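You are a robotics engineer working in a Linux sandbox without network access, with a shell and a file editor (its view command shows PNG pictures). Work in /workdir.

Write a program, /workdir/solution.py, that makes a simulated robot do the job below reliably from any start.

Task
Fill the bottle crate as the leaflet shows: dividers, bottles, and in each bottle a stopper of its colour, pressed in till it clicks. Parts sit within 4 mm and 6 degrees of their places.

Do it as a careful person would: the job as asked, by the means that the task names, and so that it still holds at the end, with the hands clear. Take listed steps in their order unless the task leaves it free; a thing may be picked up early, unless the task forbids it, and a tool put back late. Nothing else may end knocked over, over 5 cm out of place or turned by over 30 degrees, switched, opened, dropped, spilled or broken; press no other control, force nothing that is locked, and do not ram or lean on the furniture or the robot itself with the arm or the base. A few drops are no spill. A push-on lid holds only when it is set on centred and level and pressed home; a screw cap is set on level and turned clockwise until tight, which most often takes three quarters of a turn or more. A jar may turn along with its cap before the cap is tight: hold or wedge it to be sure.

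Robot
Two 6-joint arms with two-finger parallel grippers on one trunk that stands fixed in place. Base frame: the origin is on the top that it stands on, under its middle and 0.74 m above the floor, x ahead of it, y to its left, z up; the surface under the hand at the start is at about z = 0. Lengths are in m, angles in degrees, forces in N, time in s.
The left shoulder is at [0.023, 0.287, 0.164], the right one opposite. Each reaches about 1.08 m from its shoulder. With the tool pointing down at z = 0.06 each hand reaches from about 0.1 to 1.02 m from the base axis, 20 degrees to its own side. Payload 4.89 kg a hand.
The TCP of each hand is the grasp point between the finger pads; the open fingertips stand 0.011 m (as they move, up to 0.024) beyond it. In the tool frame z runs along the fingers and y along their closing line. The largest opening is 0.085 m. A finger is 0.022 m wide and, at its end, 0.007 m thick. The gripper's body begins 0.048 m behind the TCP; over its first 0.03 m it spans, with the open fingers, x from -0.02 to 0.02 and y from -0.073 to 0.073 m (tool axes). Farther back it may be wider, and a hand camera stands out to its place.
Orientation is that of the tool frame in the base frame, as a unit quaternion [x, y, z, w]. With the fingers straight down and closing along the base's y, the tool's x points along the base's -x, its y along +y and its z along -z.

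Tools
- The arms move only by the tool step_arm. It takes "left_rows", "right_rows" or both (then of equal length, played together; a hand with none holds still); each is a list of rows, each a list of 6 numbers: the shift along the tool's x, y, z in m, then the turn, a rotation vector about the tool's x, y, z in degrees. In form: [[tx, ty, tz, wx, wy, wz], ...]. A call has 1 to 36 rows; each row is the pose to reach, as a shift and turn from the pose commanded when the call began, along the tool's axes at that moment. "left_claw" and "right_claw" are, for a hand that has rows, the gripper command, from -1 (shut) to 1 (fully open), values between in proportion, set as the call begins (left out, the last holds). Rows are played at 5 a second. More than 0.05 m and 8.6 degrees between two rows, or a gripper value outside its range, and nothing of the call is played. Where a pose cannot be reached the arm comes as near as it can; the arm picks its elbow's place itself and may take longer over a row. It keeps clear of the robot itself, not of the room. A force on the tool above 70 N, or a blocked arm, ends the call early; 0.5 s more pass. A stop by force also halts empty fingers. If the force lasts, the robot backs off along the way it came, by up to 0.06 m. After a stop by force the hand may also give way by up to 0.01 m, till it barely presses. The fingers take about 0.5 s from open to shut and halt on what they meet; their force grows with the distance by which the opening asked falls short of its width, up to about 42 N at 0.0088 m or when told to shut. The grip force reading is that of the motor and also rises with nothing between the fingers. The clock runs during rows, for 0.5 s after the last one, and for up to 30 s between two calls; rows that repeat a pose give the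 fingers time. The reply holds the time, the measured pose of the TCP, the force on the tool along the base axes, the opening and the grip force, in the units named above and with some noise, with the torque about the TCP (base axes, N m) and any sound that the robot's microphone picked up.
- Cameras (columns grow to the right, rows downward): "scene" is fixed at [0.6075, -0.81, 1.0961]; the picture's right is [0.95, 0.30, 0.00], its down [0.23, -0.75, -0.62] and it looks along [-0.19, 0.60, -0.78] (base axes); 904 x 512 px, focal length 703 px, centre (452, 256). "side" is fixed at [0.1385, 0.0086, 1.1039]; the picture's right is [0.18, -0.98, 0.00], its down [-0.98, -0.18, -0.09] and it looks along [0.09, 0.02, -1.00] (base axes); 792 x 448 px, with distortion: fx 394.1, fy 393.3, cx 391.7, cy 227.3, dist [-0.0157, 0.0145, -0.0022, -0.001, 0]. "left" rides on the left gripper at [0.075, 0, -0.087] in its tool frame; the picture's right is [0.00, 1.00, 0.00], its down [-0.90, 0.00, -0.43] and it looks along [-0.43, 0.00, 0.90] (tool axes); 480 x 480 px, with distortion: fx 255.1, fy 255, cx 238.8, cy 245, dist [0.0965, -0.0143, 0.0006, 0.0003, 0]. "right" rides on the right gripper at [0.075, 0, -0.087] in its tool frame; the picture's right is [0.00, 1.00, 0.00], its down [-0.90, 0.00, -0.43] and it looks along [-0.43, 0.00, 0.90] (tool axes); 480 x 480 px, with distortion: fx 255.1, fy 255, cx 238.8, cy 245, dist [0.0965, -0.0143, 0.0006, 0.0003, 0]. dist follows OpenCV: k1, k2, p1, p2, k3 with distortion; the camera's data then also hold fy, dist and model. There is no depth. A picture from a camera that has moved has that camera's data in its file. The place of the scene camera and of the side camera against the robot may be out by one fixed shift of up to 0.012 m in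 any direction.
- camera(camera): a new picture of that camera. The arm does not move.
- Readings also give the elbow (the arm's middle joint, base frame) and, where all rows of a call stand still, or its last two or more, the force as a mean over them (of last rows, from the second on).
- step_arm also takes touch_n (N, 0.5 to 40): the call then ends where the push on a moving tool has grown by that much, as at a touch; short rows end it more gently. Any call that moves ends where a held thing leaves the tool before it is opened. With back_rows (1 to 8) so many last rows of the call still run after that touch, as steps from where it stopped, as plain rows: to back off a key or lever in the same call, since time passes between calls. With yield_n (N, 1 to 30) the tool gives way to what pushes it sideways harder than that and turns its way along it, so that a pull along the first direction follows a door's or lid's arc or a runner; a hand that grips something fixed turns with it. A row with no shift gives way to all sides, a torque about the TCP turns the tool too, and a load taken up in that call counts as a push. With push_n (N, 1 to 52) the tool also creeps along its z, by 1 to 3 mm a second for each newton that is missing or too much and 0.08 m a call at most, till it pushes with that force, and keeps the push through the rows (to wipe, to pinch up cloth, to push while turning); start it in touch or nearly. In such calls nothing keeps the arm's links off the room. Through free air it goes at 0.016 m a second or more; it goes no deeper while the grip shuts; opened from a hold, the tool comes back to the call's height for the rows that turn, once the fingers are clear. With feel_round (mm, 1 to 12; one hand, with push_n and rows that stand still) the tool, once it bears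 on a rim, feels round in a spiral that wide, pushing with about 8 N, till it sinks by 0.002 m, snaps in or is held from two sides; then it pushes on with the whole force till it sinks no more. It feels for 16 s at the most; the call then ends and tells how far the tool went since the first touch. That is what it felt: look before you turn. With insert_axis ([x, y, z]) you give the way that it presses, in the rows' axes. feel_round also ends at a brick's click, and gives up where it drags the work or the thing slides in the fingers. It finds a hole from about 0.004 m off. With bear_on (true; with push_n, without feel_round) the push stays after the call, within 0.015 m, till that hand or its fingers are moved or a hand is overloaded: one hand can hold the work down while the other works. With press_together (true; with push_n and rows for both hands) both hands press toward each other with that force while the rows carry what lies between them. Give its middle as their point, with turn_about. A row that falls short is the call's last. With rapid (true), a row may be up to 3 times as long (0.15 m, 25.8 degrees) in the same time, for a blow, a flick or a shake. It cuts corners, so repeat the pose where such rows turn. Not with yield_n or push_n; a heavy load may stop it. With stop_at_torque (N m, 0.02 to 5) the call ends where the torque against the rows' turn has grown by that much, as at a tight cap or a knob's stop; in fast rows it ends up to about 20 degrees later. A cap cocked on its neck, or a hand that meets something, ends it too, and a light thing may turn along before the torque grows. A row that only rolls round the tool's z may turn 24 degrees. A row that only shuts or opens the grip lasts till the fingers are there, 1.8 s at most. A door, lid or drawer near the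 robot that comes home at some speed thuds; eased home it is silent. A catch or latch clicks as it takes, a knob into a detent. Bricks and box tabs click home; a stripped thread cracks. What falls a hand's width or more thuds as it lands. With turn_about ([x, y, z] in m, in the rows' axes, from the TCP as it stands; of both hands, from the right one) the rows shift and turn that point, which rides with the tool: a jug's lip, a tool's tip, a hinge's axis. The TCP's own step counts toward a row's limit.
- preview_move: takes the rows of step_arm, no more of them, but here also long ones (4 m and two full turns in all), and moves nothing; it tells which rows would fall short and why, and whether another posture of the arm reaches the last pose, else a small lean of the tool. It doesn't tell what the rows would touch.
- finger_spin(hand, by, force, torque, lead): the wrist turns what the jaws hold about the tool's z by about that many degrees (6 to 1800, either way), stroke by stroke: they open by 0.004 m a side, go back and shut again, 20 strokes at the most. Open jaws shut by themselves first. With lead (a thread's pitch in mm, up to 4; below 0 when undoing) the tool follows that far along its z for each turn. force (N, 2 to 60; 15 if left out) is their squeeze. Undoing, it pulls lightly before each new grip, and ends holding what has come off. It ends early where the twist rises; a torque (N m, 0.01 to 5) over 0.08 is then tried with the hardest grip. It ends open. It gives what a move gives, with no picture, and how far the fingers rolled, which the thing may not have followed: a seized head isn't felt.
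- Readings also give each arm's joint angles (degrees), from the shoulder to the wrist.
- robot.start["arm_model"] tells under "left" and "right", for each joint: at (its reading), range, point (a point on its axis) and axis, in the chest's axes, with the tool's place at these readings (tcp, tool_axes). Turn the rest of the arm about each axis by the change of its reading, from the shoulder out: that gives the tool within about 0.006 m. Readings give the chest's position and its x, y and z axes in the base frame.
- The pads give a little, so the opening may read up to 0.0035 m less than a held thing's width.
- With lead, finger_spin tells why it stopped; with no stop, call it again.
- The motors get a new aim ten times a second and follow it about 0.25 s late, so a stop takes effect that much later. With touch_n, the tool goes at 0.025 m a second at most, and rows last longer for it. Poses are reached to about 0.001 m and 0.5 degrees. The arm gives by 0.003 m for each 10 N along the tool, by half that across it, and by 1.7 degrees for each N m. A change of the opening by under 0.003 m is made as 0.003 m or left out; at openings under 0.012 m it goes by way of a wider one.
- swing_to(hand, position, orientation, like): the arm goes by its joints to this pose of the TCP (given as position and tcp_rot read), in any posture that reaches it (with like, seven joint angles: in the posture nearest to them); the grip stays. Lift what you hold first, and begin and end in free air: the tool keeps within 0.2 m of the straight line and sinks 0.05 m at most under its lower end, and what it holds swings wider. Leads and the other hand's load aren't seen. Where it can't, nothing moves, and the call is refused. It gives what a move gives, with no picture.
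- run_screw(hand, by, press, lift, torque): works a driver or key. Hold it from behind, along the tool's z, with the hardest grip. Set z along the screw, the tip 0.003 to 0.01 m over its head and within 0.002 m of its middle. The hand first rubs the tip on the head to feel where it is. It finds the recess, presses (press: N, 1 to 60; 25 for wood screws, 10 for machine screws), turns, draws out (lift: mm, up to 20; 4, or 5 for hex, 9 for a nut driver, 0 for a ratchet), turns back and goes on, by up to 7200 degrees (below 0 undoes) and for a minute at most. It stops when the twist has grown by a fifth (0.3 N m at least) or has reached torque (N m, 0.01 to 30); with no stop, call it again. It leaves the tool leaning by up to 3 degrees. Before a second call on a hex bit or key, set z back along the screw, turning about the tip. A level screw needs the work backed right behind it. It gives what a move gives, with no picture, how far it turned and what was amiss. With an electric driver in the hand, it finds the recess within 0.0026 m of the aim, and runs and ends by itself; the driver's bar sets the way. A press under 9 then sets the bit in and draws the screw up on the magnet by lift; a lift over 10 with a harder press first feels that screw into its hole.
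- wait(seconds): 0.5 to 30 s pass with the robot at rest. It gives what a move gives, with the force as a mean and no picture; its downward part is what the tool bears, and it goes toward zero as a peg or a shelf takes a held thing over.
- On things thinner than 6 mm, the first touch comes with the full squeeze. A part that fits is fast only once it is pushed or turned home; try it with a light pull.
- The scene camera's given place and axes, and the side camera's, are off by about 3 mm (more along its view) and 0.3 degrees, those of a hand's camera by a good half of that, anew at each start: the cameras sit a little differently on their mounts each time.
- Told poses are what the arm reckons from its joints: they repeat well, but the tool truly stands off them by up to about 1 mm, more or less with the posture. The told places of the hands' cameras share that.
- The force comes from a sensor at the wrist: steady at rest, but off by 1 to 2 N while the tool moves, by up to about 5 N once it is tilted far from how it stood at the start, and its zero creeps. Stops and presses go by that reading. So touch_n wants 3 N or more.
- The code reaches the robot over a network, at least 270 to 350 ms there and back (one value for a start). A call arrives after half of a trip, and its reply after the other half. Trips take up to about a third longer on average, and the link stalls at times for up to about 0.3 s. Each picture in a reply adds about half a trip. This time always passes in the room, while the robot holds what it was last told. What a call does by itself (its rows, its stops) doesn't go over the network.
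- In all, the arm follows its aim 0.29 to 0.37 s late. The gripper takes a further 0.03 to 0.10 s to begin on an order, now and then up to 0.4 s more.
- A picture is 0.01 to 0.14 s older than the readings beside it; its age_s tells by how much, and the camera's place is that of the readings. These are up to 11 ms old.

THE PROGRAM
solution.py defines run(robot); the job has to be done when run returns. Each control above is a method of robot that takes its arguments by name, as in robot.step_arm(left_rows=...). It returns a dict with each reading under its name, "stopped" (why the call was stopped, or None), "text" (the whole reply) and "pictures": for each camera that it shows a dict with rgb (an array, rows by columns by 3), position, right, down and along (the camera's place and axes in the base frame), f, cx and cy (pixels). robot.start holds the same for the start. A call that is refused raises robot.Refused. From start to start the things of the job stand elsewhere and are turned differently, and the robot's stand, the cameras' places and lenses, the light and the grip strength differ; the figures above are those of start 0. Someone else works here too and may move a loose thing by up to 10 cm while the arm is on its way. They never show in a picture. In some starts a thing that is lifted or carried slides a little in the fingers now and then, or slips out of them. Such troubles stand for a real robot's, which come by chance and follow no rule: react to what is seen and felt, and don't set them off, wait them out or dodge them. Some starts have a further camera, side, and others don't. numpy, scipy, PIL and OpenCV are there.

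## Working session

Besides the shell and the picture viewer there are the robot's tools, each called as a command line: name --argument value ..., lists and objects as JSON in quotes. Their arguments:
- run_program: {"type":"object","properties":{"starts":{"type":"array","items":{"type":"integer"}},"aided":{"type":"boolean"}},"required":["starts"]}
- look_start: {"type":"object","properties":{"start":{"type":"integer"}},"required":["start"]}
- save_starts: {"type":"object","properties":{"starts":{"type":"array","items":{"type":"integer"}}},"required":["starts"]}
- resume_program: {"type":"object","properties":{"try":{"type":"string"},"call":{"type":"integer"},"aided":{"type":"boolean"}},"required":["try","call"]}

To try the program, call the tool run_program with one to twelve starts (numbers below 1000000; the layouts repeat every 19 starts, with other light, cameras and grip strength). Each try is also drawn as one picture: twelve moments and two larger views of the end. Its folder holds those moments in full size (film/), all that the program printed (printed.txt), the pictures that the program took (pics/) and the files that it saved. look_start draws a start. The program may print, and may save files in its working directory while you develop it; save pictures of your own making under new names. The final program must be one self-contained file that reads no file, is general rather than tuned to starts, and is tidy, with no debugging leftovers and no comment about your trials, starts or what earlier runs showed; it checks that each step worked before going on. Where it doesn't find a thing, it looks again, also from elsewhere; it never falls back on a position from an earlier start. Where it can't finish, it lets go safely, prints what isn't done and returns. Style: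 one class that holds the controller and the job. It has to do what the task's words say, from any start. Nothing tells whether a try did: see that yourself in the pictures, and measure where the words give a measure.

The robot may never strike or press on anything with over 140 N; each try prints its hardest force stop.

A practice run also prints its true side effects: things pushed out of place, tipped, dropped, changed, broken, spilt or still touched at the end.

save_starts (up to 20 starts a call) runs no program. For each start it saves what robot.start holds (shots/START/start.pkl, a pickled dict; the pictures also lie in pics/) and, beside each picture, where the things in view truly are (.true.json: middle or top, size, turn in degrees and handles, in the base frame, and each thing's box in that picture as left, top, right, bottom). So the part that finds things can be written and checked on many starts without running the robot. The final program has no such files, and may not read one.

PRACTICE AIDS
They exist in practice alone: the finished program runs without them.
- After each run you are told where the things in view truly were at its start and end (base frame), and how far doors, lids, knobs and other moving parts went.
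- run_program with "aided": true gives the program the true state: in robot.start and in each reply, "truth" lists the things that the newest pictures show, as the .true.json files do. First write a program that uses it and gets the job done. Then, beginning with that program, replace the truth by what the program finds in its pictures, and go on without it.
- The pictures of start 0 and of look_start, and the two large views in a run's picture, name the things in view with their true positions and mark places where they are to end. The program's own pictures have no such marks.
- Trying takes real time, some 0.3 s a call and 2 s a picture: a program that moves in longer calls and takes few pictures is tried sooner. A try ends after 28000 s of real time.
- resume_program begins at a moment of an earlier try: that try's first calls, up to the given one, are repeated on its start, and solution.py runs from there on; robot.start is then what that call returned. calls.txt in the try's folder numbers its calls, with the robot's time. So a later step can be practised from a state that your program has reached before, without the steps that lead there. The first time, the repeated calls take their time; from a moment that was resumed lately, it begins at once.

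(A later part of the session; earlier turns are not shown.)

```bash
cd /workdir && cat src/40_survey.py && sed -n 1,330p src/50_job.py
```

```text
    # ------------------------------------------------------------------ looking round

    def new_thing(self, kind, colour):
        """An entry for the map. While a part of its sort is missing, it may have come to rest anyhow."""
        fallen = (kind, colour) in self.fallen and len(self.known(kind, colour)) < 2
        return SimpleNamespace(serial=next(self.serial), kind=kind, colour=colour, pose=None,
                               quality=0, clues=[], misses=0, measured=False, fallen=fallen,
                               askew=fallen and kind != "stopper", packed=False, home=False,
                               straightened=False, slot_trust=0 if fallen else self.PLAIN_SLOT)

    def forget(self, thing):
        """Drops a thing from the map; the table round its last place wants a new look."""
        self.things = [other for other in self.things if other is not thing]
        self.unseen = np.maximum(self.unseen, self.surroundings(thing))

    def surroundings(self, thing):
        distance = np.linalg.norm(self.cells[..., :2] - self.middle_of(thing)[:2], axis=-1)
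        return 4 * np.exp(-(distance / 0.15) ** 2)

    @staticmethod
    def vague(thing):
        """One view does not tell the pose of a thing that lies askew."""
        return thing.askew and not thing.measured and len(thing.clues) < 3

    def known(self, kind, colour=None):
        return [thing for thing in self.things
                if thing.kind == kind and colour in (None, thing.colour) and not self.vague(thing)]

    def loads(self):
        return [load.thing for load in self.held.values() if load]

    def follow_crate(self):
        """Keeps the crate's x axis pointing as before; if it has been moved, so have its contents."""
        for crate in sorted(self.known("crate"), key=lambda thing: thing.quality)[-1:]:
            if crate.pose[:3, 0] @ self.crate_frame[:3, 0] < 0:
                crate.pose = crate.pose @ self.pose(yaw=180)
            change = self.offset(self.crate_frame, crate.pose)
            if np.linalg.norm(change[:2]) + abs(change[5]) / 600 > 0.007:
                for thing in self.things:
                    if thing.packed:
                        thing.pose = crate.pose @ np.linalg.solve(self.crate_frame, thing.pose)
            elif not crate.measured:
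                continue
            self.crate_frame = crate.pose

    def coverage(self, view):
        """How well a view shows each cell of the table, from 0 to 1."""
        tall = self.shapes_of(t for t in self.things if t.kind in ("bottle", "crate", "leaflet"))
        shown = self.sample(view.free & ~self.paint(view, tall), self.project(view, self.cells))
        sideways = np.linalg.norm(self.cells[..., :2] - view.lens[:2, 3], axis=-1)
        return shown * np.clip((0.55 - sideways) / 0.25, 0, 1)

    def chart(self, view):
        """Notes where the table's top shows. Walls may stand right behind its far and left edges."""
        pixels = self.project(view, self.cells)
        near = np.linalg.norm(self.cells[..., :2] - view.lens[:2, 3], axis=-1) < 0.55
        shown = self.sample(view.free, pixels) * near
        self.table_votes += [shown * self.sample(view.maps["table"], pixels), shown]
        top = self.table_votes[0] > 0.6 * self.table_votes[1] + 0.1
        xs, ys = self.cells[top.sum(axis=1) >= 8, 0, 0], self.cells[0, top.sum(axis=0) >= 8, 1]
        if len(xs) and len(ys):
            self.table_edges = np.array([(xs.min(), ys.min()), (xs.max(), ys.max())]) + [[-0.03], [0.03]]
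            self.walls = np.maximum(self.walls, self.table_edges[1] - 0.02)
        rays = self.rays[view.hand] @ view.lens[:3, :3].T
        ground = view.lens[:2, 3] - view.lens[2, 3] * rays[..., :2] / np.minimum(rays[..., 2:], -0.01)
        view.over_table = np.all((ground > self.table_edges[0]) & (ground < self.table_edges[1]), axis=2)

    def look(self, hand):
        """Takes a picture and brings the map up to date with it."""
        picture = self.robot.camera(camera=hand)["pictures"][hand]
        tool = self.lens_pose(picture) @ np.linalg.inv(self.told_mount[hand])
        view = self.view_from(hand, self.joints(hand), tool)
        view.rgb = picture["rgb"]
        if self.opening(hand) > self.FULL_OPENING - 0.001 and self.mount_trust[hand] < 0.85:
            self.calibrate(view)
        if self.held[hand]:
            self.held[hand].thing.pose = tool @ self.held[hand].grip
        self.study(view)
        self.unseen *= 1 - 0.8 * self.coverage(view)
        return view

    def viewpoints(self):
        """Poses high over the table, each with the cells that it would show."""
        options = []
        for hand in self.HANDS:
            if self.held[hand]:
                continue
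            poses = np.array([self.tool_pose((x, y, 0.37), yaw, 20) for x in (0.2, 0.33, 0.46, 0.59)
                              for y in np.arange(-0.6, 0.7, 0.15) for yaw in (-70, 0, 70)])
            costs = self.rate(hand, poses[:, None])
            for pose, cost in zip(poses[np.isfinite(costs)], costs[np.isfinite(costs)]):
                shows = self.coverage(self.view_from(hand, self.joints_for(hand, pose)[0], pose))
                options.append(self.option(hand, pose[None], 0, self.FULL_OPENING, effort=cost, shows=shows))
        return options

    def explore(self, found, rest=np.inf):
        """Looks where least has been seen, until found() holds and no view adds more than rest (m^2)."""
        options = []
        for count in range(16):
            if count % 4 == 0:
                options = self.viewpoints()
            vague = list(filter(self.vague, self.things))
            wanted = self.unseen + sum(map(self.surroundings, vague))
            wanted *= self.room_at(self.cells, vague) > 0
            wanted *= np.where(np.all(self.cells[..., :2] < self.walls, axis=-1), 1, 0.3)
            for option in options:
                option.cost = -np.sum(wanted * option.shows) * 0.02 ** 2 / (1 + 0.3 * option.effort)
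            if found() and -min((o.cost for o in options), default=0) < rest:
                break
            taken = self.go_to_best(options)
            if taken is None:
                break
            options = [option for option in options if option is not taken]
            self.unseen *= 1 - 0.5 * taken.shows
            self.look(taken.hand)
            for thing in vague:
                thing.misses += 1
                if thing.misses > 4 and thing in self.things and self.vague(thing):
                    self.things.remove(thing)
        return found()

    def need(self, kind, colour=None, fits=lambda thing: True):
        """The known things of a kind. If there is none, the table is searched; if that is in vain,
        the low wooden things, for which it may have been mistaken, are mapped anew."""
        def matches():
            return [t for t in self.known(kind, colour) if fits(t)]

        if not matches():
            self.unseen = np.maximum(self.unseen, 0.5)
            self.fallen |= {(kind, colour)} & set(self.PARTS)
            if not self.explore(matches):
                for thing in self.known("block") + self.known("rack"):
                    self.forget(thing)
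                self.explore(matches, rest=0.025)
        if not matches():
            raise RuntimeError(f"no {colour + ' ' if colour else ''}{kind} can be seen")
        return matches()

    def survey(self):
        """Maps the table. The shoulders are low enough to knock a bottle over, so they do not swing
        forward until all bottles have been seen."""
        ranges = {hand: self.joint_range[hand].copy() for hand in self.HANDS}
        for hand in self.HANDS:
            pan = self.posture(hand)[0]
            self.joint_range[hand][:, 0] = pan - 4, pan + 4 if pan < -30 else ranges[hand][1, 0]
        try:
            for hand in self.HANDS:
                pan, roll = self.posture(hand)[[0, 5]]
                postures = [(pan, lift, 80 - lift, 60, 90, turn) for lift in (-12, -20) for turn in (0, roll)]
                self.go_to_best([self.option(hand, pose[None], rank)
                                 for rank, pose in enumerate(self.skeleton(hand, postures)[0])])
                self.look(hand)
            self.explore(lambda: len(self.known("bottle")) >= 6)
        finally:
            self.joint_range = ranges
        self.explore(self.all_found, rest=0.025)
        self.surveyed = True

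    def all_found(self):
        return (bool(self.known("crate") and self.known("leaflet"))
                and all(len(self.known(*part)) >= 2 for part in self.PARTS))

    # ------------------------------------------------------------------ handling parts

    @classmethod
    @functools.cache
    def holds_of(cls, kind):
        """The ways to hold a part, each with the tool's pose in the part's frame.

        hover: the distance from which the hand looks first. direct: whether it suits the part's seat.
        """
        def holds(width, site, past, hover, leans, direct, cost=0):
            return [SimpleNamespace(
                width=width, opening=width + 0.016, hover=hover, cost=cost,
                lean=lean, direct=direct and abs(lean) <= 45,
                tool=cls.backed_off(site @ cls.tool_pose((0, 0, 0), 0, lean), cls.fingertip(width) - past))
                for lean in leans]

        if kind == "divider":
            faces, corner = cls.pose((-0.025, 0, 0.048)), cls.pose((-0.034, 0, 0.056))
            edges = [cls.pose((x, 0, 0.032), 0, -90) @ cls.pose(yaw=yaw)
                     for x in (-0.045, -0.028) for yaw in (-90, 90)]
            return (holds(0.006, faces, 0.006, 0.07, (0,), True)
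                    + holds(0.006, faces, 0.006, 0.07, (-15,), True, cost=0.5)
                    + holds(0.006, faces, 0.006, 0.07, (7, 20, 30, -30), True, cost=1)
                    + holds(0.006, corner, 0.006, 0.07, (-45,), True, cost=1)
                    + [hold for site in edges
                       for hold in holds(0.064, site, 0.004, 0.07, (-75, -45, 0, 45, 75), False)])
        if kind == "bottle":
            neck, body = cls.pose((0, 0, 0.145)), cls.pose((0, 0, 0.06))
            return (holds(0.03, neck, 0.02, 0.065, range(-45, 46, 15), True)
                    + holds(0.05, body, 0.012, 0.07, (-75, -60, 60, 75), False))
        return holds(0.03, cls.pose((0, 0, 0.022)), 0.006, 0.055, range(-165, 181, 15), True)

    @classmethod
    @functools.cache
    def turns_of(cls, kind, step=15):
        """The turns about its own axis that leave a part as it is."""
        return np.array([cls.pose(yaw=yaw) for yaw in range(0, 360, 180 if kind == "divider" else step)])

    def workable(self, poses):
        """Which tool poses do not point up and are among those that close along the most level line."""
        slant = np.abs(poses[:, 2, 1])
        return (self.tilt_of(poses) > 100) & (slant < slant.min() + 0.12)

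    @staticmethod
    def target(pose, hover, around=(), cost=0, **more):
        """A pose for a part. hover: the height from which it is lowered. around: what it may touch."""
        return SimpleNamespace(pose=pose, hover=hover, around=around, cost=cost, **more)

    @staticmethod
    def aside_for(load):
        """How far beside its target a part hovers, along the tool's level axes, so that it hides nothing."""
        if load.thing.kind == "stopper" and load.hold.direct:
            return np.array([0.0015 * max(load.hold.lean, 0), 0, 0])
        return np.array([0.012, -0.015, 0]) * (load.thing.kind == "divider")

    def placings(self, hand, load, targets):
        """The ways to bring a load down on one of the targets, as options."""
        options, turns = [], self.turns_of(load.thing.kind)
        for target in targets:
            poses = target.pose @ turns @ np.linalg.inv(load.grip)
            usable = self.workable(poses)
            if not usable.any():
                continue
            heights = np.linspace(target.hover, 0, 4)
            tracks = np.array([[self.raised(pose, height) for height in heights] for pose in poses[usable]])
            for track in tracks:
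                aside = self.apply(self.pose(yaw=self.yaw_of(track[0])), self.aside_for(load))
                track[:2, :3, 3] += aside, aside / 2
            scene = dict(opening=load.hold.opening, ignore=[load.thing, *target.around])
            costs = self.rate(hand, tracks, load=load, **scene)
            leaving = self.rate(hand, self.backed_off(tracks[:, -1:], load.hold.hover), **scene)
            costs[np.isinf(leaving)] = np.inf
            options += [self.option(hand, track, cost, ignore=target.around, target=target, turn=turn)
                        for track, cost, turn in zip(tracks, costs + target.cost, turns[usable])]
        return options

    def grasps(self, part, targets, direct=False):
        """The ways to take a part that also let it be brought to one of the targets, as options."""
        options, ignore = [], [part, *self.things_under(part)]
        for hand, hold in itertools.product(self.HANDS, self.holds_of(part.kind)):
            poses = part.pose @ self.turns_of(part.kind) @ hold.tool
            poses = poses[self.workable(poses)]
            if direct and not hold.direct or not len(poses):
                continue
            tracks = np.array([self.grasp_track(part, hold, pose) for pose in poses])
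            costs = self.rate(hand, tracks, opening=hold.opening, ignore=ignore) + hold.cost
            costs += 0.25 * self.hold_uses[hand, id(hold)]
            rise = tracks[:, -1, 2, 3] - poses[:, 2, 3]
            costs += np.where(rise < 0.007, 150 * rise, np.inf)
            if np.isinf(costs).all():
                continue
            load = SimpleNamespace(thing=part, hold=hold, grip=np.linalg.inv(hold.tool))
            for placing in sorted(self.placings(hand, load, targets), key=lambda o: o.cost)[:1]:
                options += [self.option(hand, track, cost, hold.opening, ignore, placing.track[0],
                                        part=part, hold=hold)
                            for track, cost in zip(tracks, costs + placing.cost) if np.isfinite(cost)]
        return options

    def could_take(self, part, pose, targets, direct=False):
        """Whether there would be a grasp for a part if it were at another pose."""
        now, part.pose = part.pose, pose
        options = self.grasps(part, targets, direct)
        part.pose = now
        return bool(options)

    def things_under(self, part):
        """The wooden things whose tops are no higher than the part's lowest point."""
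        return [thing for thing in self.things if thing.kind in ("rack", "block", "crate")
                and getattr(self, thing.kind.upper())[2] < self.bottom_of(part) + 0.005]

    def grasp_track(self, part, hold, grasp):
        """Hover, half way, lifted and grasp. The grasp is raised until the fingers clear the ground."""
        spheres = self.gripper_spheres(hold.width)
        lowest = np.min(self.apply(grasp, spheres[:, :3])[:, 2] - spheres[:, 3])
        grasp = self.raised(grasp, max(self.bottom_of(part) + 0.0015 - lowest, 0))
        return np.array([self.backed_off(grasp, hold.hover), self.backed_off(grasp, hold.hover / 2),
                         self.raised(grasp, 0.025), grasp])

    def allowing_for_lag(self, hand, goal):
        """The pose to command so that the tool, which stands a little off its aim, gets to a goal."""
        return self.pose((self.aim[hand] - self.measured(hand))[:3, 3] * (1, 1, 0)) @ goal

    def pick(self, option, spots):
        """Looks at the part that the hand has come to, takes it and lifts it. Does nothing if the
        part rests otherwise than the grasp was planned for.

        spots: where it is to be set down, if it is not to go to its seat.
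        """
        hand, part, hold = option.hand, option.part, option.hold
        if not self.measure(part, self.look(hand)):
            self.doubt(part)
        if part.kind == "divider" and self.tilt_of(part.pose) < 25:
            part.pose = self.righted(part.pose)
        poses = part.pose @ self.turns_of(part.kind, 1) @ hold.tool
        nearest = np.argmin(np.abs(poses - option.track[-1]).sum(axis=(1, 2)))
        track = self.grasp_track(part, hold, poses[nearest])
        joints = self.joints_for(hand, track)
        gaps = self.clearance(hand, joints, hold.opening, ignore=option.ignore, other=None)
        shift = self.offset(option.track[-1], track[-1])
        if np.linalg.norm(shift[:3]) > 0.012 or np.linalg.norm(shift[3:]) > 15 or gaps.min() < 0.002:
            return
        self.move(hand, self.backed_off(track[-1], hold.hover * 0.7))
        if self.feel(hand, self.allowing_for_lag(hand, track[-1]), 0.005, 5) > 0.003:
            raise RuntimeError(f"the fingers met something on their way to the {part.kind}")
        self.set_fingers(hand, 0)
        if abs(self.opening(hand) - hold.width) > 0.0035:
            raise RuntimeError(f"the fingers did not close on the {part.kind}")
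        lift = max(self.ground_under(self.middle_of(part)) - self.bottom_of(part), 0) + 0.02
        back = [self.target(part.pose, lift + 0.02, self.known("rack"))] * bool(self.tilt_of(part.pose) < 2)
        self.held[hand] = SimpleNamespace(thing=part, hold=hold, grip=np.linalg.solve(track[-1], part.pose),
                                          spots=spots or back, tries=0 if spots else 3, jams=0, place=None)
        part.clues, part.packed, part.fallen, part.askew = [], False, False, False
        self.move(hand, self.raised(self.aim[hand], lift), stride=0.015)

    def righted(self, pose):
        """A leaning divider's pose once level fingers have shut on it. Tilted ones may jam it in its slot."""
        top = self.pose((0, 0, 0.8 * self.DIVIDER[2]))
        lean = np.degrees(np.arctan2(pose[2, 1], pose[2, 2]))
        return self.displaced(pose @ top, (0, 0, 0, -lean, 0, 0)) @ np.linalg.inv(top)

    def doubt(self, thing):
        """A thing did not show in a close view: the second time, it is taken off the map."""
        thing.misses += 1
        if thing.misses > 1 and not thing.packed:
            self.forget(thing)
        raise RuntimeError(f"the {thing.kind} does not show where it should be")

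    def release(self, hand, pose):
        """Lets go of a part that has come to rest at a pose, draws back and looks that it stays."""
        load, self.held[hand] = self.held[hand], None
        load.thing.pose = pose
        load.thing.fallen = load.thing.askew = bool(load.thing.kind == "divider" and self.tilt_of(pose) > 30)
        self.set_fingers(hand, load.hold.opening)
        self.move(hand, self.backed_off(self.aim[hand], load.hold.hover))
        if not self.measure(load.thing, self.look(hand)) and not load.thing.packed:
            self.lose(hand, load.thing, "did not stay as it was set down")

    def stands_for(self, part):
        """The places where a part can be set down, as lists of targets, the most useful ones first."""
        if part.kind == "divider":
            return [self.spots_near(part, self.pose()), self.spots_at_crate()]
        return [self.spots_near(part, rest) for rest in self.resting_poses(part.kind)[:3]]

    def spots_at_crate(self):
        """A divider cannot be righted in one grip. On end against the crate's wall, it can be taken anew."""
        crate, on_end = self.crate(), self.resting_poses("divider")[-1]
        inside = [self.pose((self.CELL_PITCH / 2, side * 0.042, self.CRATE_FLOOR), side * 90, 9)
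                  for side in (-1, 1)]
        outside = [self.pose((side * (self.CRATE[0] / 2 + 0.016), y, 0), 90 + side * 90, 9)
                   for side in (-1, 1) for y in (-0.03, 0.03)]
        return [self.target(crate.pose @ foot @ self.pose(yaw=yaw) @ on_end, 0.09, [crate], cost)
                for feet, cost in ((inside, 0), (outside, 1)) for foot in feet for yaw in (-90, 90)]

    def openness(self, part):
        """How good a place each cell of the table is for a part: free, well seen and within reach."""
        room = self.room_at(self.cells, [part])
        from_feet = np.minimum(*(np.linalg.norm(self.cells - foot, axis=-1) for foot in self.foot.values()))
        low, high = self.table_edges
        inner = np.all((self.cells[..., :2] > low + 0.1) & (self.cells[..., :2] < high - 0.15), axis=-1)
        worth = (np.minimum(room, 0.14) + np.minimum(from_feet, 0.3) - self.unseen / 5
                 - 0.2 * np.linalg.norm((self.cells - part.pose[:3, 3])[..., :2], axis=-1))
        return np.where(inner & (room > 0.05), worth, -np.inf)

    def spots_near(self, part, rest):
        """Free places on the table on which a part can be left in a resting pose, as targets."""
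        worth, targets = self.openness(part), []
        round_about = part.kind != "divider" and abs(rest[2, 2]) > 0.99
        for rank in range(5):
            cell = self.cells[np.unravel_index(np.argmax(worth), worth.shape)]
            worth[np.linalg.norm(self.cells - cell, axis=-1) < 0.11] = -np.inf
            targets += [self.target(self.pose((*cell[:2], 0), yaw) @ rest, 0.04, cost=0.2 * rank)
                        for yaw in range(0, 360, 360 if round_about else 45)]
        return targets

    def carry(self, hand, targets):
        """Takes the held part over the best of the targets. Returns that option, or None.

        The more often a step has called for this, the less readily the same hold is chosen again.
        """
        load = self.held[hand]
        self.hold_uses[hand, id(load.hold)] += 1
        return self.go_to_best(self.placings(hand, load, targets))

    def goal_for(self, option, place):
        """The tool's pose that brings the held part, as it now sits in the fingers, to a place.

        None if that is far from what the option was planned for, or if the arm has no room for it.
        """
        load = self.held[option.hand]
        goal = place @ np.linalg.inv(load.grip)
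        track = [self.raised(goal, height) for height in np.linspace(option.target.hover, 0, 4)]
        gaps = self.clearance(option.hand, self.joints_for(option.hand, track), load.hold.opening, load,
                              option.ignore, other=None)
        shift = self.offset(option.track[-1], goal)
        return goal if np.linalg.norm(shift[:3]) < 0.012 and gaps.min() > 0 else None

    def put_down(self, hand):
        """Sets the held part down where it is meant to go, or else in any way that it can. The fingers
        first open just enough for it to settle between them."""
        load = self.held[hand]
        for spots, _ in itertools.product((load.spots, *self.stands_for(load.thing)), range(2)):
            option = self.carry(hand, spots)
            if option is None:
                continue
            self.measure_load(hand, self.look(hand))
            place = option.target.pose @ option.turn
            goal = self.goal_for(option, place)
            if goal is not None:
                self.move(hand, self.raised(goal, option.target.hover - 0.015))
                self.feel(hand, self.raised(goal, -0.006), 0.002, 4)
                self.set_fingers(hand, load.hold.width + 0.0065)
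                return self.release(hand, place)
        self.feel(hand, self.raised(self.aim[hand], -0.005 - self.bottom_of(load.thing)), 0.005, 4)
        self.held[hand] = None
        self.set_fingers(hand, load.hold.opening)
        self.move(hand, self.backed_off(self.aim[hand], load.hold.hover))
        self.lose(hand, load.thing, "had to be let go where it was")

    def ways_out(self, part, ignore, target):
        """The best moves of a part over the table, each with its cost: those after which there is room
        to take it, or else those toward the open. A divider follows the fingers in a gentle turn."""
        middle, spheres = self.middle_of(part), self.part_spheres(part)
        steps = np.array([np.r_[self.pose(yaw=yaw)[:3, 0], bend] * far
                          for yaw in range(0, 360, 20) for far in (0.025, 0.05, 0.09, 0.14)
                          for bend in (range(-400, 401, 200) if part.kind == "divider" else [0])])
        moves = np.array([[self.pose(middle + step[:3], step[3]) @ self.pose(-middle)
                           for step in np.linspace(0, last, 8)] for last in steps])
        poses, (low, high) = moves @ part.pose, self.table_edges
        centres = spheres[:, :3] @ poses[..., :3, :3].swapaxes(2, 3) + poses[..., None, :3, 3]
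        inside = np.minimum(centres[..., :2] - low, high - centres[..., :2]).min(axis=-1) - 0.05
        rooms = np.minimum(self.room_at(centres, ignore), inside) - spheres[:, 3]
        least = rooms.min(axis=2)
        clashes = np.maximum(np.minimum(least[:, 0], 0.003) - least.min(axis=1), 0)
        goal = self.spots_near(part, self.pose())[0].pose[:3, 3]
        costs = (np.linalg.norm(steps * (5, 5, 0, 0.005), axis=1)
                 + 3 * np.linalg.norm(middle + steps[:, :3] - goal, axis=1) + 300 * clashes
                 - 30 * np.minimum(rooms[:, -1], 0.05).mean(axis=1)
                 - 50 * np.minimum(least, 0.01).mean(axis=1))
        order, targets = np.argsort(costs), [target, *itertools.chain(*self.stands_for(part))]
        useful = (index for index in order[:50]
                  if clashes[index] < 0.003 and self.could_take(part, poses[index, -1], targets))
        return [(moves[index, -1], costs[index]) for index in list(itertools.islice(useful, 4)) or order[:4]]

    def pulls(self, part, target):
        """The ways to draw a part over the table, as options: under the fingertips, or a stopper also in
        any pinch that there is room for."""
        ignore, middle = [part, *self.things_under(part)], self.middle_of(part)
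        spheres = self.part_spheres(part)
        top = np.max(self.apply(part.pose, spheres[:, :3])[:, 2] + spheres[:, 3])
        contacts = [(False, 0.04 * (part.kind == "divider"), top, 0, 3)]
        if part.kind == "stopper":
            low = self.bottom_of(part) + 0.008
            contacts += [(True, 0.048, low, aside, 50 * abs(aside)) for aside in np.arange(-2, 3) * 0.008]
        options = []
        for (move, cost), hand, (pinch, opening, height, aside, handicap) in itertools.product(
                self.ways_out(part, ignore, target), self.HANDS, contacts):
            poses = [self.tool_pose((*middle[:2], height), yaw, lean)
                     @ self.pose((aside, 0, -self.fingertip(opening)))
                     for yaw in range(0, 360, 15) for lean in range(-30, 31, 15)]
            tracks = np.array([[self.raised(pose, 0.05), *self.between(pose, move @ pose, (0, 0.5, 1))]
                               for pose in poses])
            costs = self.rate(hand, tracks, opening=opening, ignore=ignore) + cost + handicap
            options += [self.option(hand, track, cost, opening, ignore, move=move, pinch=pinch)
                        for track, cost in zip(tracks, costs)]
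        return options

    def drag(self, part, option):
        """Draws a part that lies too close to something away from it. Does nothing if a first close
        look at the part changes what is known of it."""
        hand, touch = option.hand, option.track[1]
        if not part.measured and self.measure(part, self.look(hand)):
            return
        if option.pinch:
            self.feel(hand, touch, 0.003, 4)
            self.set_fingers(hand, 0)
            self.feel(hand, self.raised(option.move @ self.aim[hand], 0.003), 0.004, 8)
            self.set_fingers(hand, option.opening)
        elif self.feel(hand, self.raised(touch, -0.012), 0.002, 3):
            way = self.between(self.aim[hand], option.move @ self.aim[hand], np.linspace(0, 1, 36))
            self.play(hand, way, push_n=6 if part.kind == "divider" else 4)
        part.pose, part.clues, part.measured = option.move @ part.pose, [], False
        self.move(hand, self.raised(self.aim[hand], 0.07), opening=0.05)
        if not self.measure(part, self.look(hand)):
            self.forget(part)

    # ------------------------------------------------------------------ the job

    def seats(self):
        """The leaflet's steps. The crate's x runs from left to right, as the robot sees it.
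```

```bash
cd /workdir && sed -n 330,603p src/50_job.py
```

```text
        """The leaflet's steps. The crate's x runs from left to right, as the robot sees it.

        entry: how deep the part goes into its seat.
        """
        pitch, floor = self.CELL_PITCH, self.CRATE_FLOOR
        seats = [SimpleNamespace(kind="divider", colour=None, pose=self.pose((x, 0, floor), 90), entry=0.062)
                 for x in (-pitch / 2, pitch / 2)]
        for kind, height, entry in (("bottle", floor, 0.064), ("stopper", floor + self.STOPPER_SEAT, 0.014)):
            seats += [SimpleNamespace(kind=kind, colour=colour, entry=entry,
                                      pose=self.pose((column * pitch, y, height)))
                      for column, colour in enumerate(self.COLUMNS, -1) for y in (pitch / 2, -pitch / 2)]
        return seats

    def crate(self):
        return max(self.need("crate"), key=lambda thing: thing.quality)

    def occupant(self, seat, kind=None):
        """The part that sits in a seat, or the one of another kind in the same cell."""
        place = self.crate().pose @ seat.pose
        for thing in self.known(kind or seat.kind, seat.colour):
            if thing.packed and np.linalg.norm(self.offset(place, thing.pose)[:2]) < 0.02:
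                return thing
        return None

    def target_for(self, seat):
        """Where a seat is now; base is the thing that takes the part."""
        crate = self.crate()
        if seat.kind == "stopper":
            bottle = self.occupant(seat, "bottle")
            if bottle is None:
                raise RuntimeError("the stopper's bottle is not in its cell")
            mouth = self.raised(bottle.pose, self.STOPPER_SEAT)
            return self.target(mouth, seat.entry + 0.05, [bottle], base=bottle)
        dividers = [thing for thing in self.known("divider") if thing.packed]
        return self.target(crate.pose @ seat.pose, seat.entry + 0.03, [crate, *dividers], base=crate)

    def fetch(self, seat):
        """Picks up a part for a seat, or else something that has to be set down anew first."""
        parts = self.need(seat.kind, seat.colour, lambda thing: not thing.packed)
        target = self.target_for(seat)
        for options, spots in self.plans(parts, target):
            option = self.go_to_best(options)
            if option:
                return self.pick(option, spots)
        for part in parts:
            if part.kind == "stopper" or self.bottom_of(part) + 0.03 > self.middle_of(part)[2]:
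                option = self.go_to_best(self.pulls(part, target))
                if option:
                    return self.drag(part, option)
        for part in parts:
            self.forget(part)
        raise RuntimeError(f"no {seat.kind} can be reached")

    def plans(self, parts, target):
        """Grasps to try, each with the spots where the thing is then set down, if it is."""
        direct = [self.grasps(part, [target], direct=True) for part in parts]
        for options in sorted(filter(None, direct), key=lambda options: min(o.cost for o in options)):
            yield options, []
        for thing, spots, handy in self.detours(parts):
            if self.grasps(thing, spots):
                spots = [spot for spot in spots
                         if not handy or self.could_take(thing, spot.pose, [target], direct=True)]
                yield self.grasps(thing, spots), spots

    def detours(self, parts):
        """Things to set down elsewhere, each with the spots for it and whether these have to be handy
        for the seat: a part that has to be turned upright, or a bottle that stands in the way."""
        upset = [part for part in parts if self.tilt_of(part.pose) > 30]
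        yield from ((part, spots, True) for part in upset for spots in self.stands_for(part))
        centres = np.array([*self.foot.values(), *(part.pose[:3, 3] for part in parts)])
        distances = {t.serial: np.linalg.norm(centres - t.pose[:3, 3], axis=1).min() for t in self.things}
        for bottle in sorted(self.known("bottle"), key=lambda t: distances[t.serial]):
            if not bottle.packed and bottle not in parts and distances[bottle.serial] < 0.15:
                yield bottle, self.spots_near(bottle, self.pose()), False
        upright = [part for part in parts if part not in upset]
        yield from ((part, spots, True) for part in upright for spots in self.stands_for(part))
        yield from ((part, spots, False) for part in upset for spots in self.stands_for(part))

    def way_in(self, load, goal, entry):
        """The tool's poses from just above a seat into its mouth.

        A divider goes in corner first and bears on that groove's end, so that the other corner fits.
        """
        if load.thing.kind != "divider":
            return [self.raised(goal, entry + height) for height in (0.006, -0.008)]
        side = np.sign(np.linalg.inv(load.grip)[0, 3])
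        corner = load.grip @ self.pose((side * self.DIVIDER[0] / 2, 0, 0.005))
        return [self.raised(goal, entry + height) @ corner @ self.pose((side * push, 0, 0), 0, side * tilt)
                @ np.linalg.inv(corner)
                for height, push, tilt in ((0.006, -0.002, 6), (-0.005, -0.002, 6), (-0.005, 0.001, 6),
                                           (-0.005, 0.001, 0), (-0.011, 0.0007, 0))]

    def lower_into(self, hand, goal, entry):
        """Lowers the held part by touch; where it lands on the rim, it tries beside that spot.

        Returns how far above its seat the part has stopped.
        """
        load = self.held[hand]
        self.move(hand, self.raised(self.way_in(load, goal, entry)[0], 0.002), stride=0.015)
        goal = self.allowing_for_lag(hand, goal)
        level = self.pose(yaw=self.yaw_of(goal))[:3, :3]
        snug = load.thing.kind == "divider"
        for shift in np.array(self.ROUND_GROOVE if snug else self.ROUND_MOUTH) / 1000:
            start, *way = self.way_in(load, self.pose(level @ shift) @ goal, entry)
            way[-1] = self.raised(way[-1], -shift[2])
            if shift.any():
                self.move(hand, start)
            if self.feel(hand, way, 0.001, 4) < 0.002:
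                break
        else:
            return entry
        end = self.raised(way[-1], goal[2, 3] - way[-1][2, 3])
        for height, stride, touch in ((0.005, 0.003, 20 if snug else 5), (-0.005, 0.001, 5)):
            short = height + self.feel(hand, self.raised(end, height), stride, touch)
            if short > height + 0.001:
                break
        return short

    def insert(self, hand, seat):
        """Brings the held part over its seat, lines it up by sight and lowers it in.

        A divider that keeps stopping half way is upside down: it is to be laid flat and taken anew.
        """
        load, target = self.held[hand], self.target_for(seat)
        load.tries -= 1
        load.place = None
        option = self.carry(hand, [target])
        if option is None:
            raise RuntimeError(f"no free way to the {seat.kind}'s seat")
        view = self.look(hand)
        if not self.measure(target.base, view):
            self.doubt(target.base)
        self.measure_load(hand, view)
        place = self.target_for(seat).pose @ option.turn
        goal = self.goal_for(option, place)
        if goal is None:
            load.tries += 1
            return
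        load.place, clicks = place, self.clicks
        short = self.lower_into(hand, goal, seat.entry)
        load.jams += seat.kind == "divider" and 0.02 < short < 0.036
        if load.jams > 1 and short > 0.012:
            toppling = self.pose((0, 0, 0.002), 90, 35) @ self.pose(yaw=-90)
            load.tries, load.spots = 0, self.spots_near(load.thing, toppling)
        if short > (0.012 if seat.kind == "divider" else 0.006):
            raise RuntimeError(f"the {seat.kind} stopped {short * 1000:.0f} mm above its seat")
        load.thing.packed, load.thing.home = True, seat.kind == "stopper" and self.clicks > clicks
        self.release(hand, place)

    def go_over(self, part, point, yaws, opening, around):
        """Takes a hand over a point of a packed part, with the fingers straight down. Returns that option."""
        ignore = [part, around]
        tracks = np.array([[self.raised(self.tool_pose(point, yaw), height) for height in (0.05, 0.025, 0)]
                           for yaw in yaws])
        scene = dict(opening=max(opening, 0.02), ignore=ignore)
        option = self.go_to_best([self.option(hand, track, cost, opening, ignore) for hand in self.HANDS
                                  for track, cost in zip(tracks, self.rate(hand, tracks, **scene))])
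        if option is None:
            raise RuntimeError(f"no free way down to the {part.kind}")
        return option

    def straighten(self, stopper, target):
        """Rights a stopper that is cocked in its bottle: the fingers shut on its head twice, crosswise."""
        stopper.pose, yaws, opening = target.pose, range(0, 360, 15), 0.06
        head = self.apply(target.pose, (0, 0, 0.016 + self.fingertip(0.03)))
        for _ in range(2):
            option = self.go_over(stopper, head, yaws, opening, target.base)
            if self.feel(option.hand, self.allowing_for_lag(option.hand, option.track[-1]), 0.004, 4) < 0.005:
                self.set_fingers(option.hand, 0)
                self.set_fingers(option.hand, opening)
            self.move(option.hand, option.track[0])
            yaws = [self.yaw_of(option.track[0]) + turn for turn in (-90, 90)]

    def press_home(self, part, seat):
        """Presses a packed part with the shut fingertips: a divider lightly, to be sure that it is
        flush, and a stopper harder and harder until it clicks. One that stands too high is righted first."""
        def is_home():
            return self.clicks > clicks if stopper else self.measured(hand)[2, 3] < above[2] + 0.003

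        stopper = part.kind == "stopper"
        above = (*part.pose[:2, 3], self.shapes_of([part])[0][:, 2].max() + self.fingertip(0))
        option = self.go_over(part, above, range(0, 360, 15), 0, self.crate())
        hand, clicks = option.hand, self.clicks
        proud = self.feel(hand, self.raised(option.track[-1], -0.008), 0.003, 4) - 0.008
        if proud < -0.006:
            self.lose(hand, part, "is not in its seat")
        part.straightened = stopper and proud > 0.006 and not part.straightened
        if part.straightened:
            self.move(hand, option.track[0])
            return self.straighten(part, self.target_for(seat))
        for force in (12, 22, 32, 42, 52) if stopper else (12,):
            if not is_home():
                self.play(hand, [self.aim[hand]] * 8, push_n=force)
        part.home = is_home()
        self.move(hand, option.track[0])
        if stopper and not part.home:
            raise RuntimeError("the stopper did not click")
        if not part.home:
            self.lose(hand, part, "sticks out of its seat")

    def recover(self):
        """After trouble: empty fingers open, a hand that is down among things rises, and what has
        fallen is looked for."""
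        if self.last_pose is not None:
            hand, start = self.last_pose
            self.failed_poses.append(self.last_pose)
            self.last_pose = None
            if not self.held[hand] and self.opening(hand) < 0.07:
                self.set_fingers(hand, self.opening(hand) + 0.014)
            if np.linalg.norm(self.offset(self.aim[hand], start)[:3]) < 0.12:
                self.move(hand, self.raised(self.aim[hand], max(start[2, 3] - self.aim[hand][2, 3], 0)))
        if self.lost:
            (hand, part, seat_pose), self.lost = self.lost, None
            self.robot.wait(seconds=2)
            if seat_pose is not None:
                part.pose, part.packed = seat_pose, True
                self.things.append(part)
                if not self.measure(part, self.look(hand)):
                    self.forget(part)
            self.explore(self.all_found)

    def advance(self, seat):
        """Takes the next action toward filling a seat. Returns whether it is filled."""
        if not self.surveyed:
            self.survey()
        hand = next((hand for hand in self.HANDS if self.held[hand]), None)
        part = None if hand else self.occupant(seat)
        if hand and self.held[hand].tries:
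            self.insert(hand, seat)
        elif hand:
            self.put_down(hand)
        elif part is None:
            self.fetch(seat)
        elif seat.kind != "bottle" and not part.home:
            self.press_home(part, seat)
        else:
            return True
        return False

    def complete(self, seat):
        """Works on one step until it is done. Returns whether it is."""
        self.failed_poses, self.hold_uses = [], collections.Counter()
        troubled, troubles = False, 0
        for _ in range(40):
            try:
                if troubled:
                    self.recover()
                troubled = False
                if self.advance(seat):
                    return True
            except Exception as trouble:
                troubled, troubles = True, troubles + 1
                print(f"Trying again: {trouble}.")
                if troubles > 12:
                    break
        return False

    def withdraw(self):
        """Sets down what is still held and takes both hands up, clear of everything."""
        for hand in self.HANDS:
            try:
                self.recover()
                if self.held[hand]:
                    self.put_down(hand)
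                poses = self.skeleton(hand, self.rest_postures(hand)[:6])[0]
                self.go_to_best([self.option(hand, pose[None], rank) for rank, pose in enumerate(poses)])
            except Exception as trouble:
                print(f"The {hand} hand could not be withdrawn: {trouble}.")

    def run(self):
        left = list(itertools.dropwhile(self.complete, self.seats()))
        self.withdraw()
        names = [" ".join(filter(None, (seat.colour, seat.kind))) for seat in left]
        print("Not done: " + ", ".join(names) + "." if left else "The crate is filled.")
```

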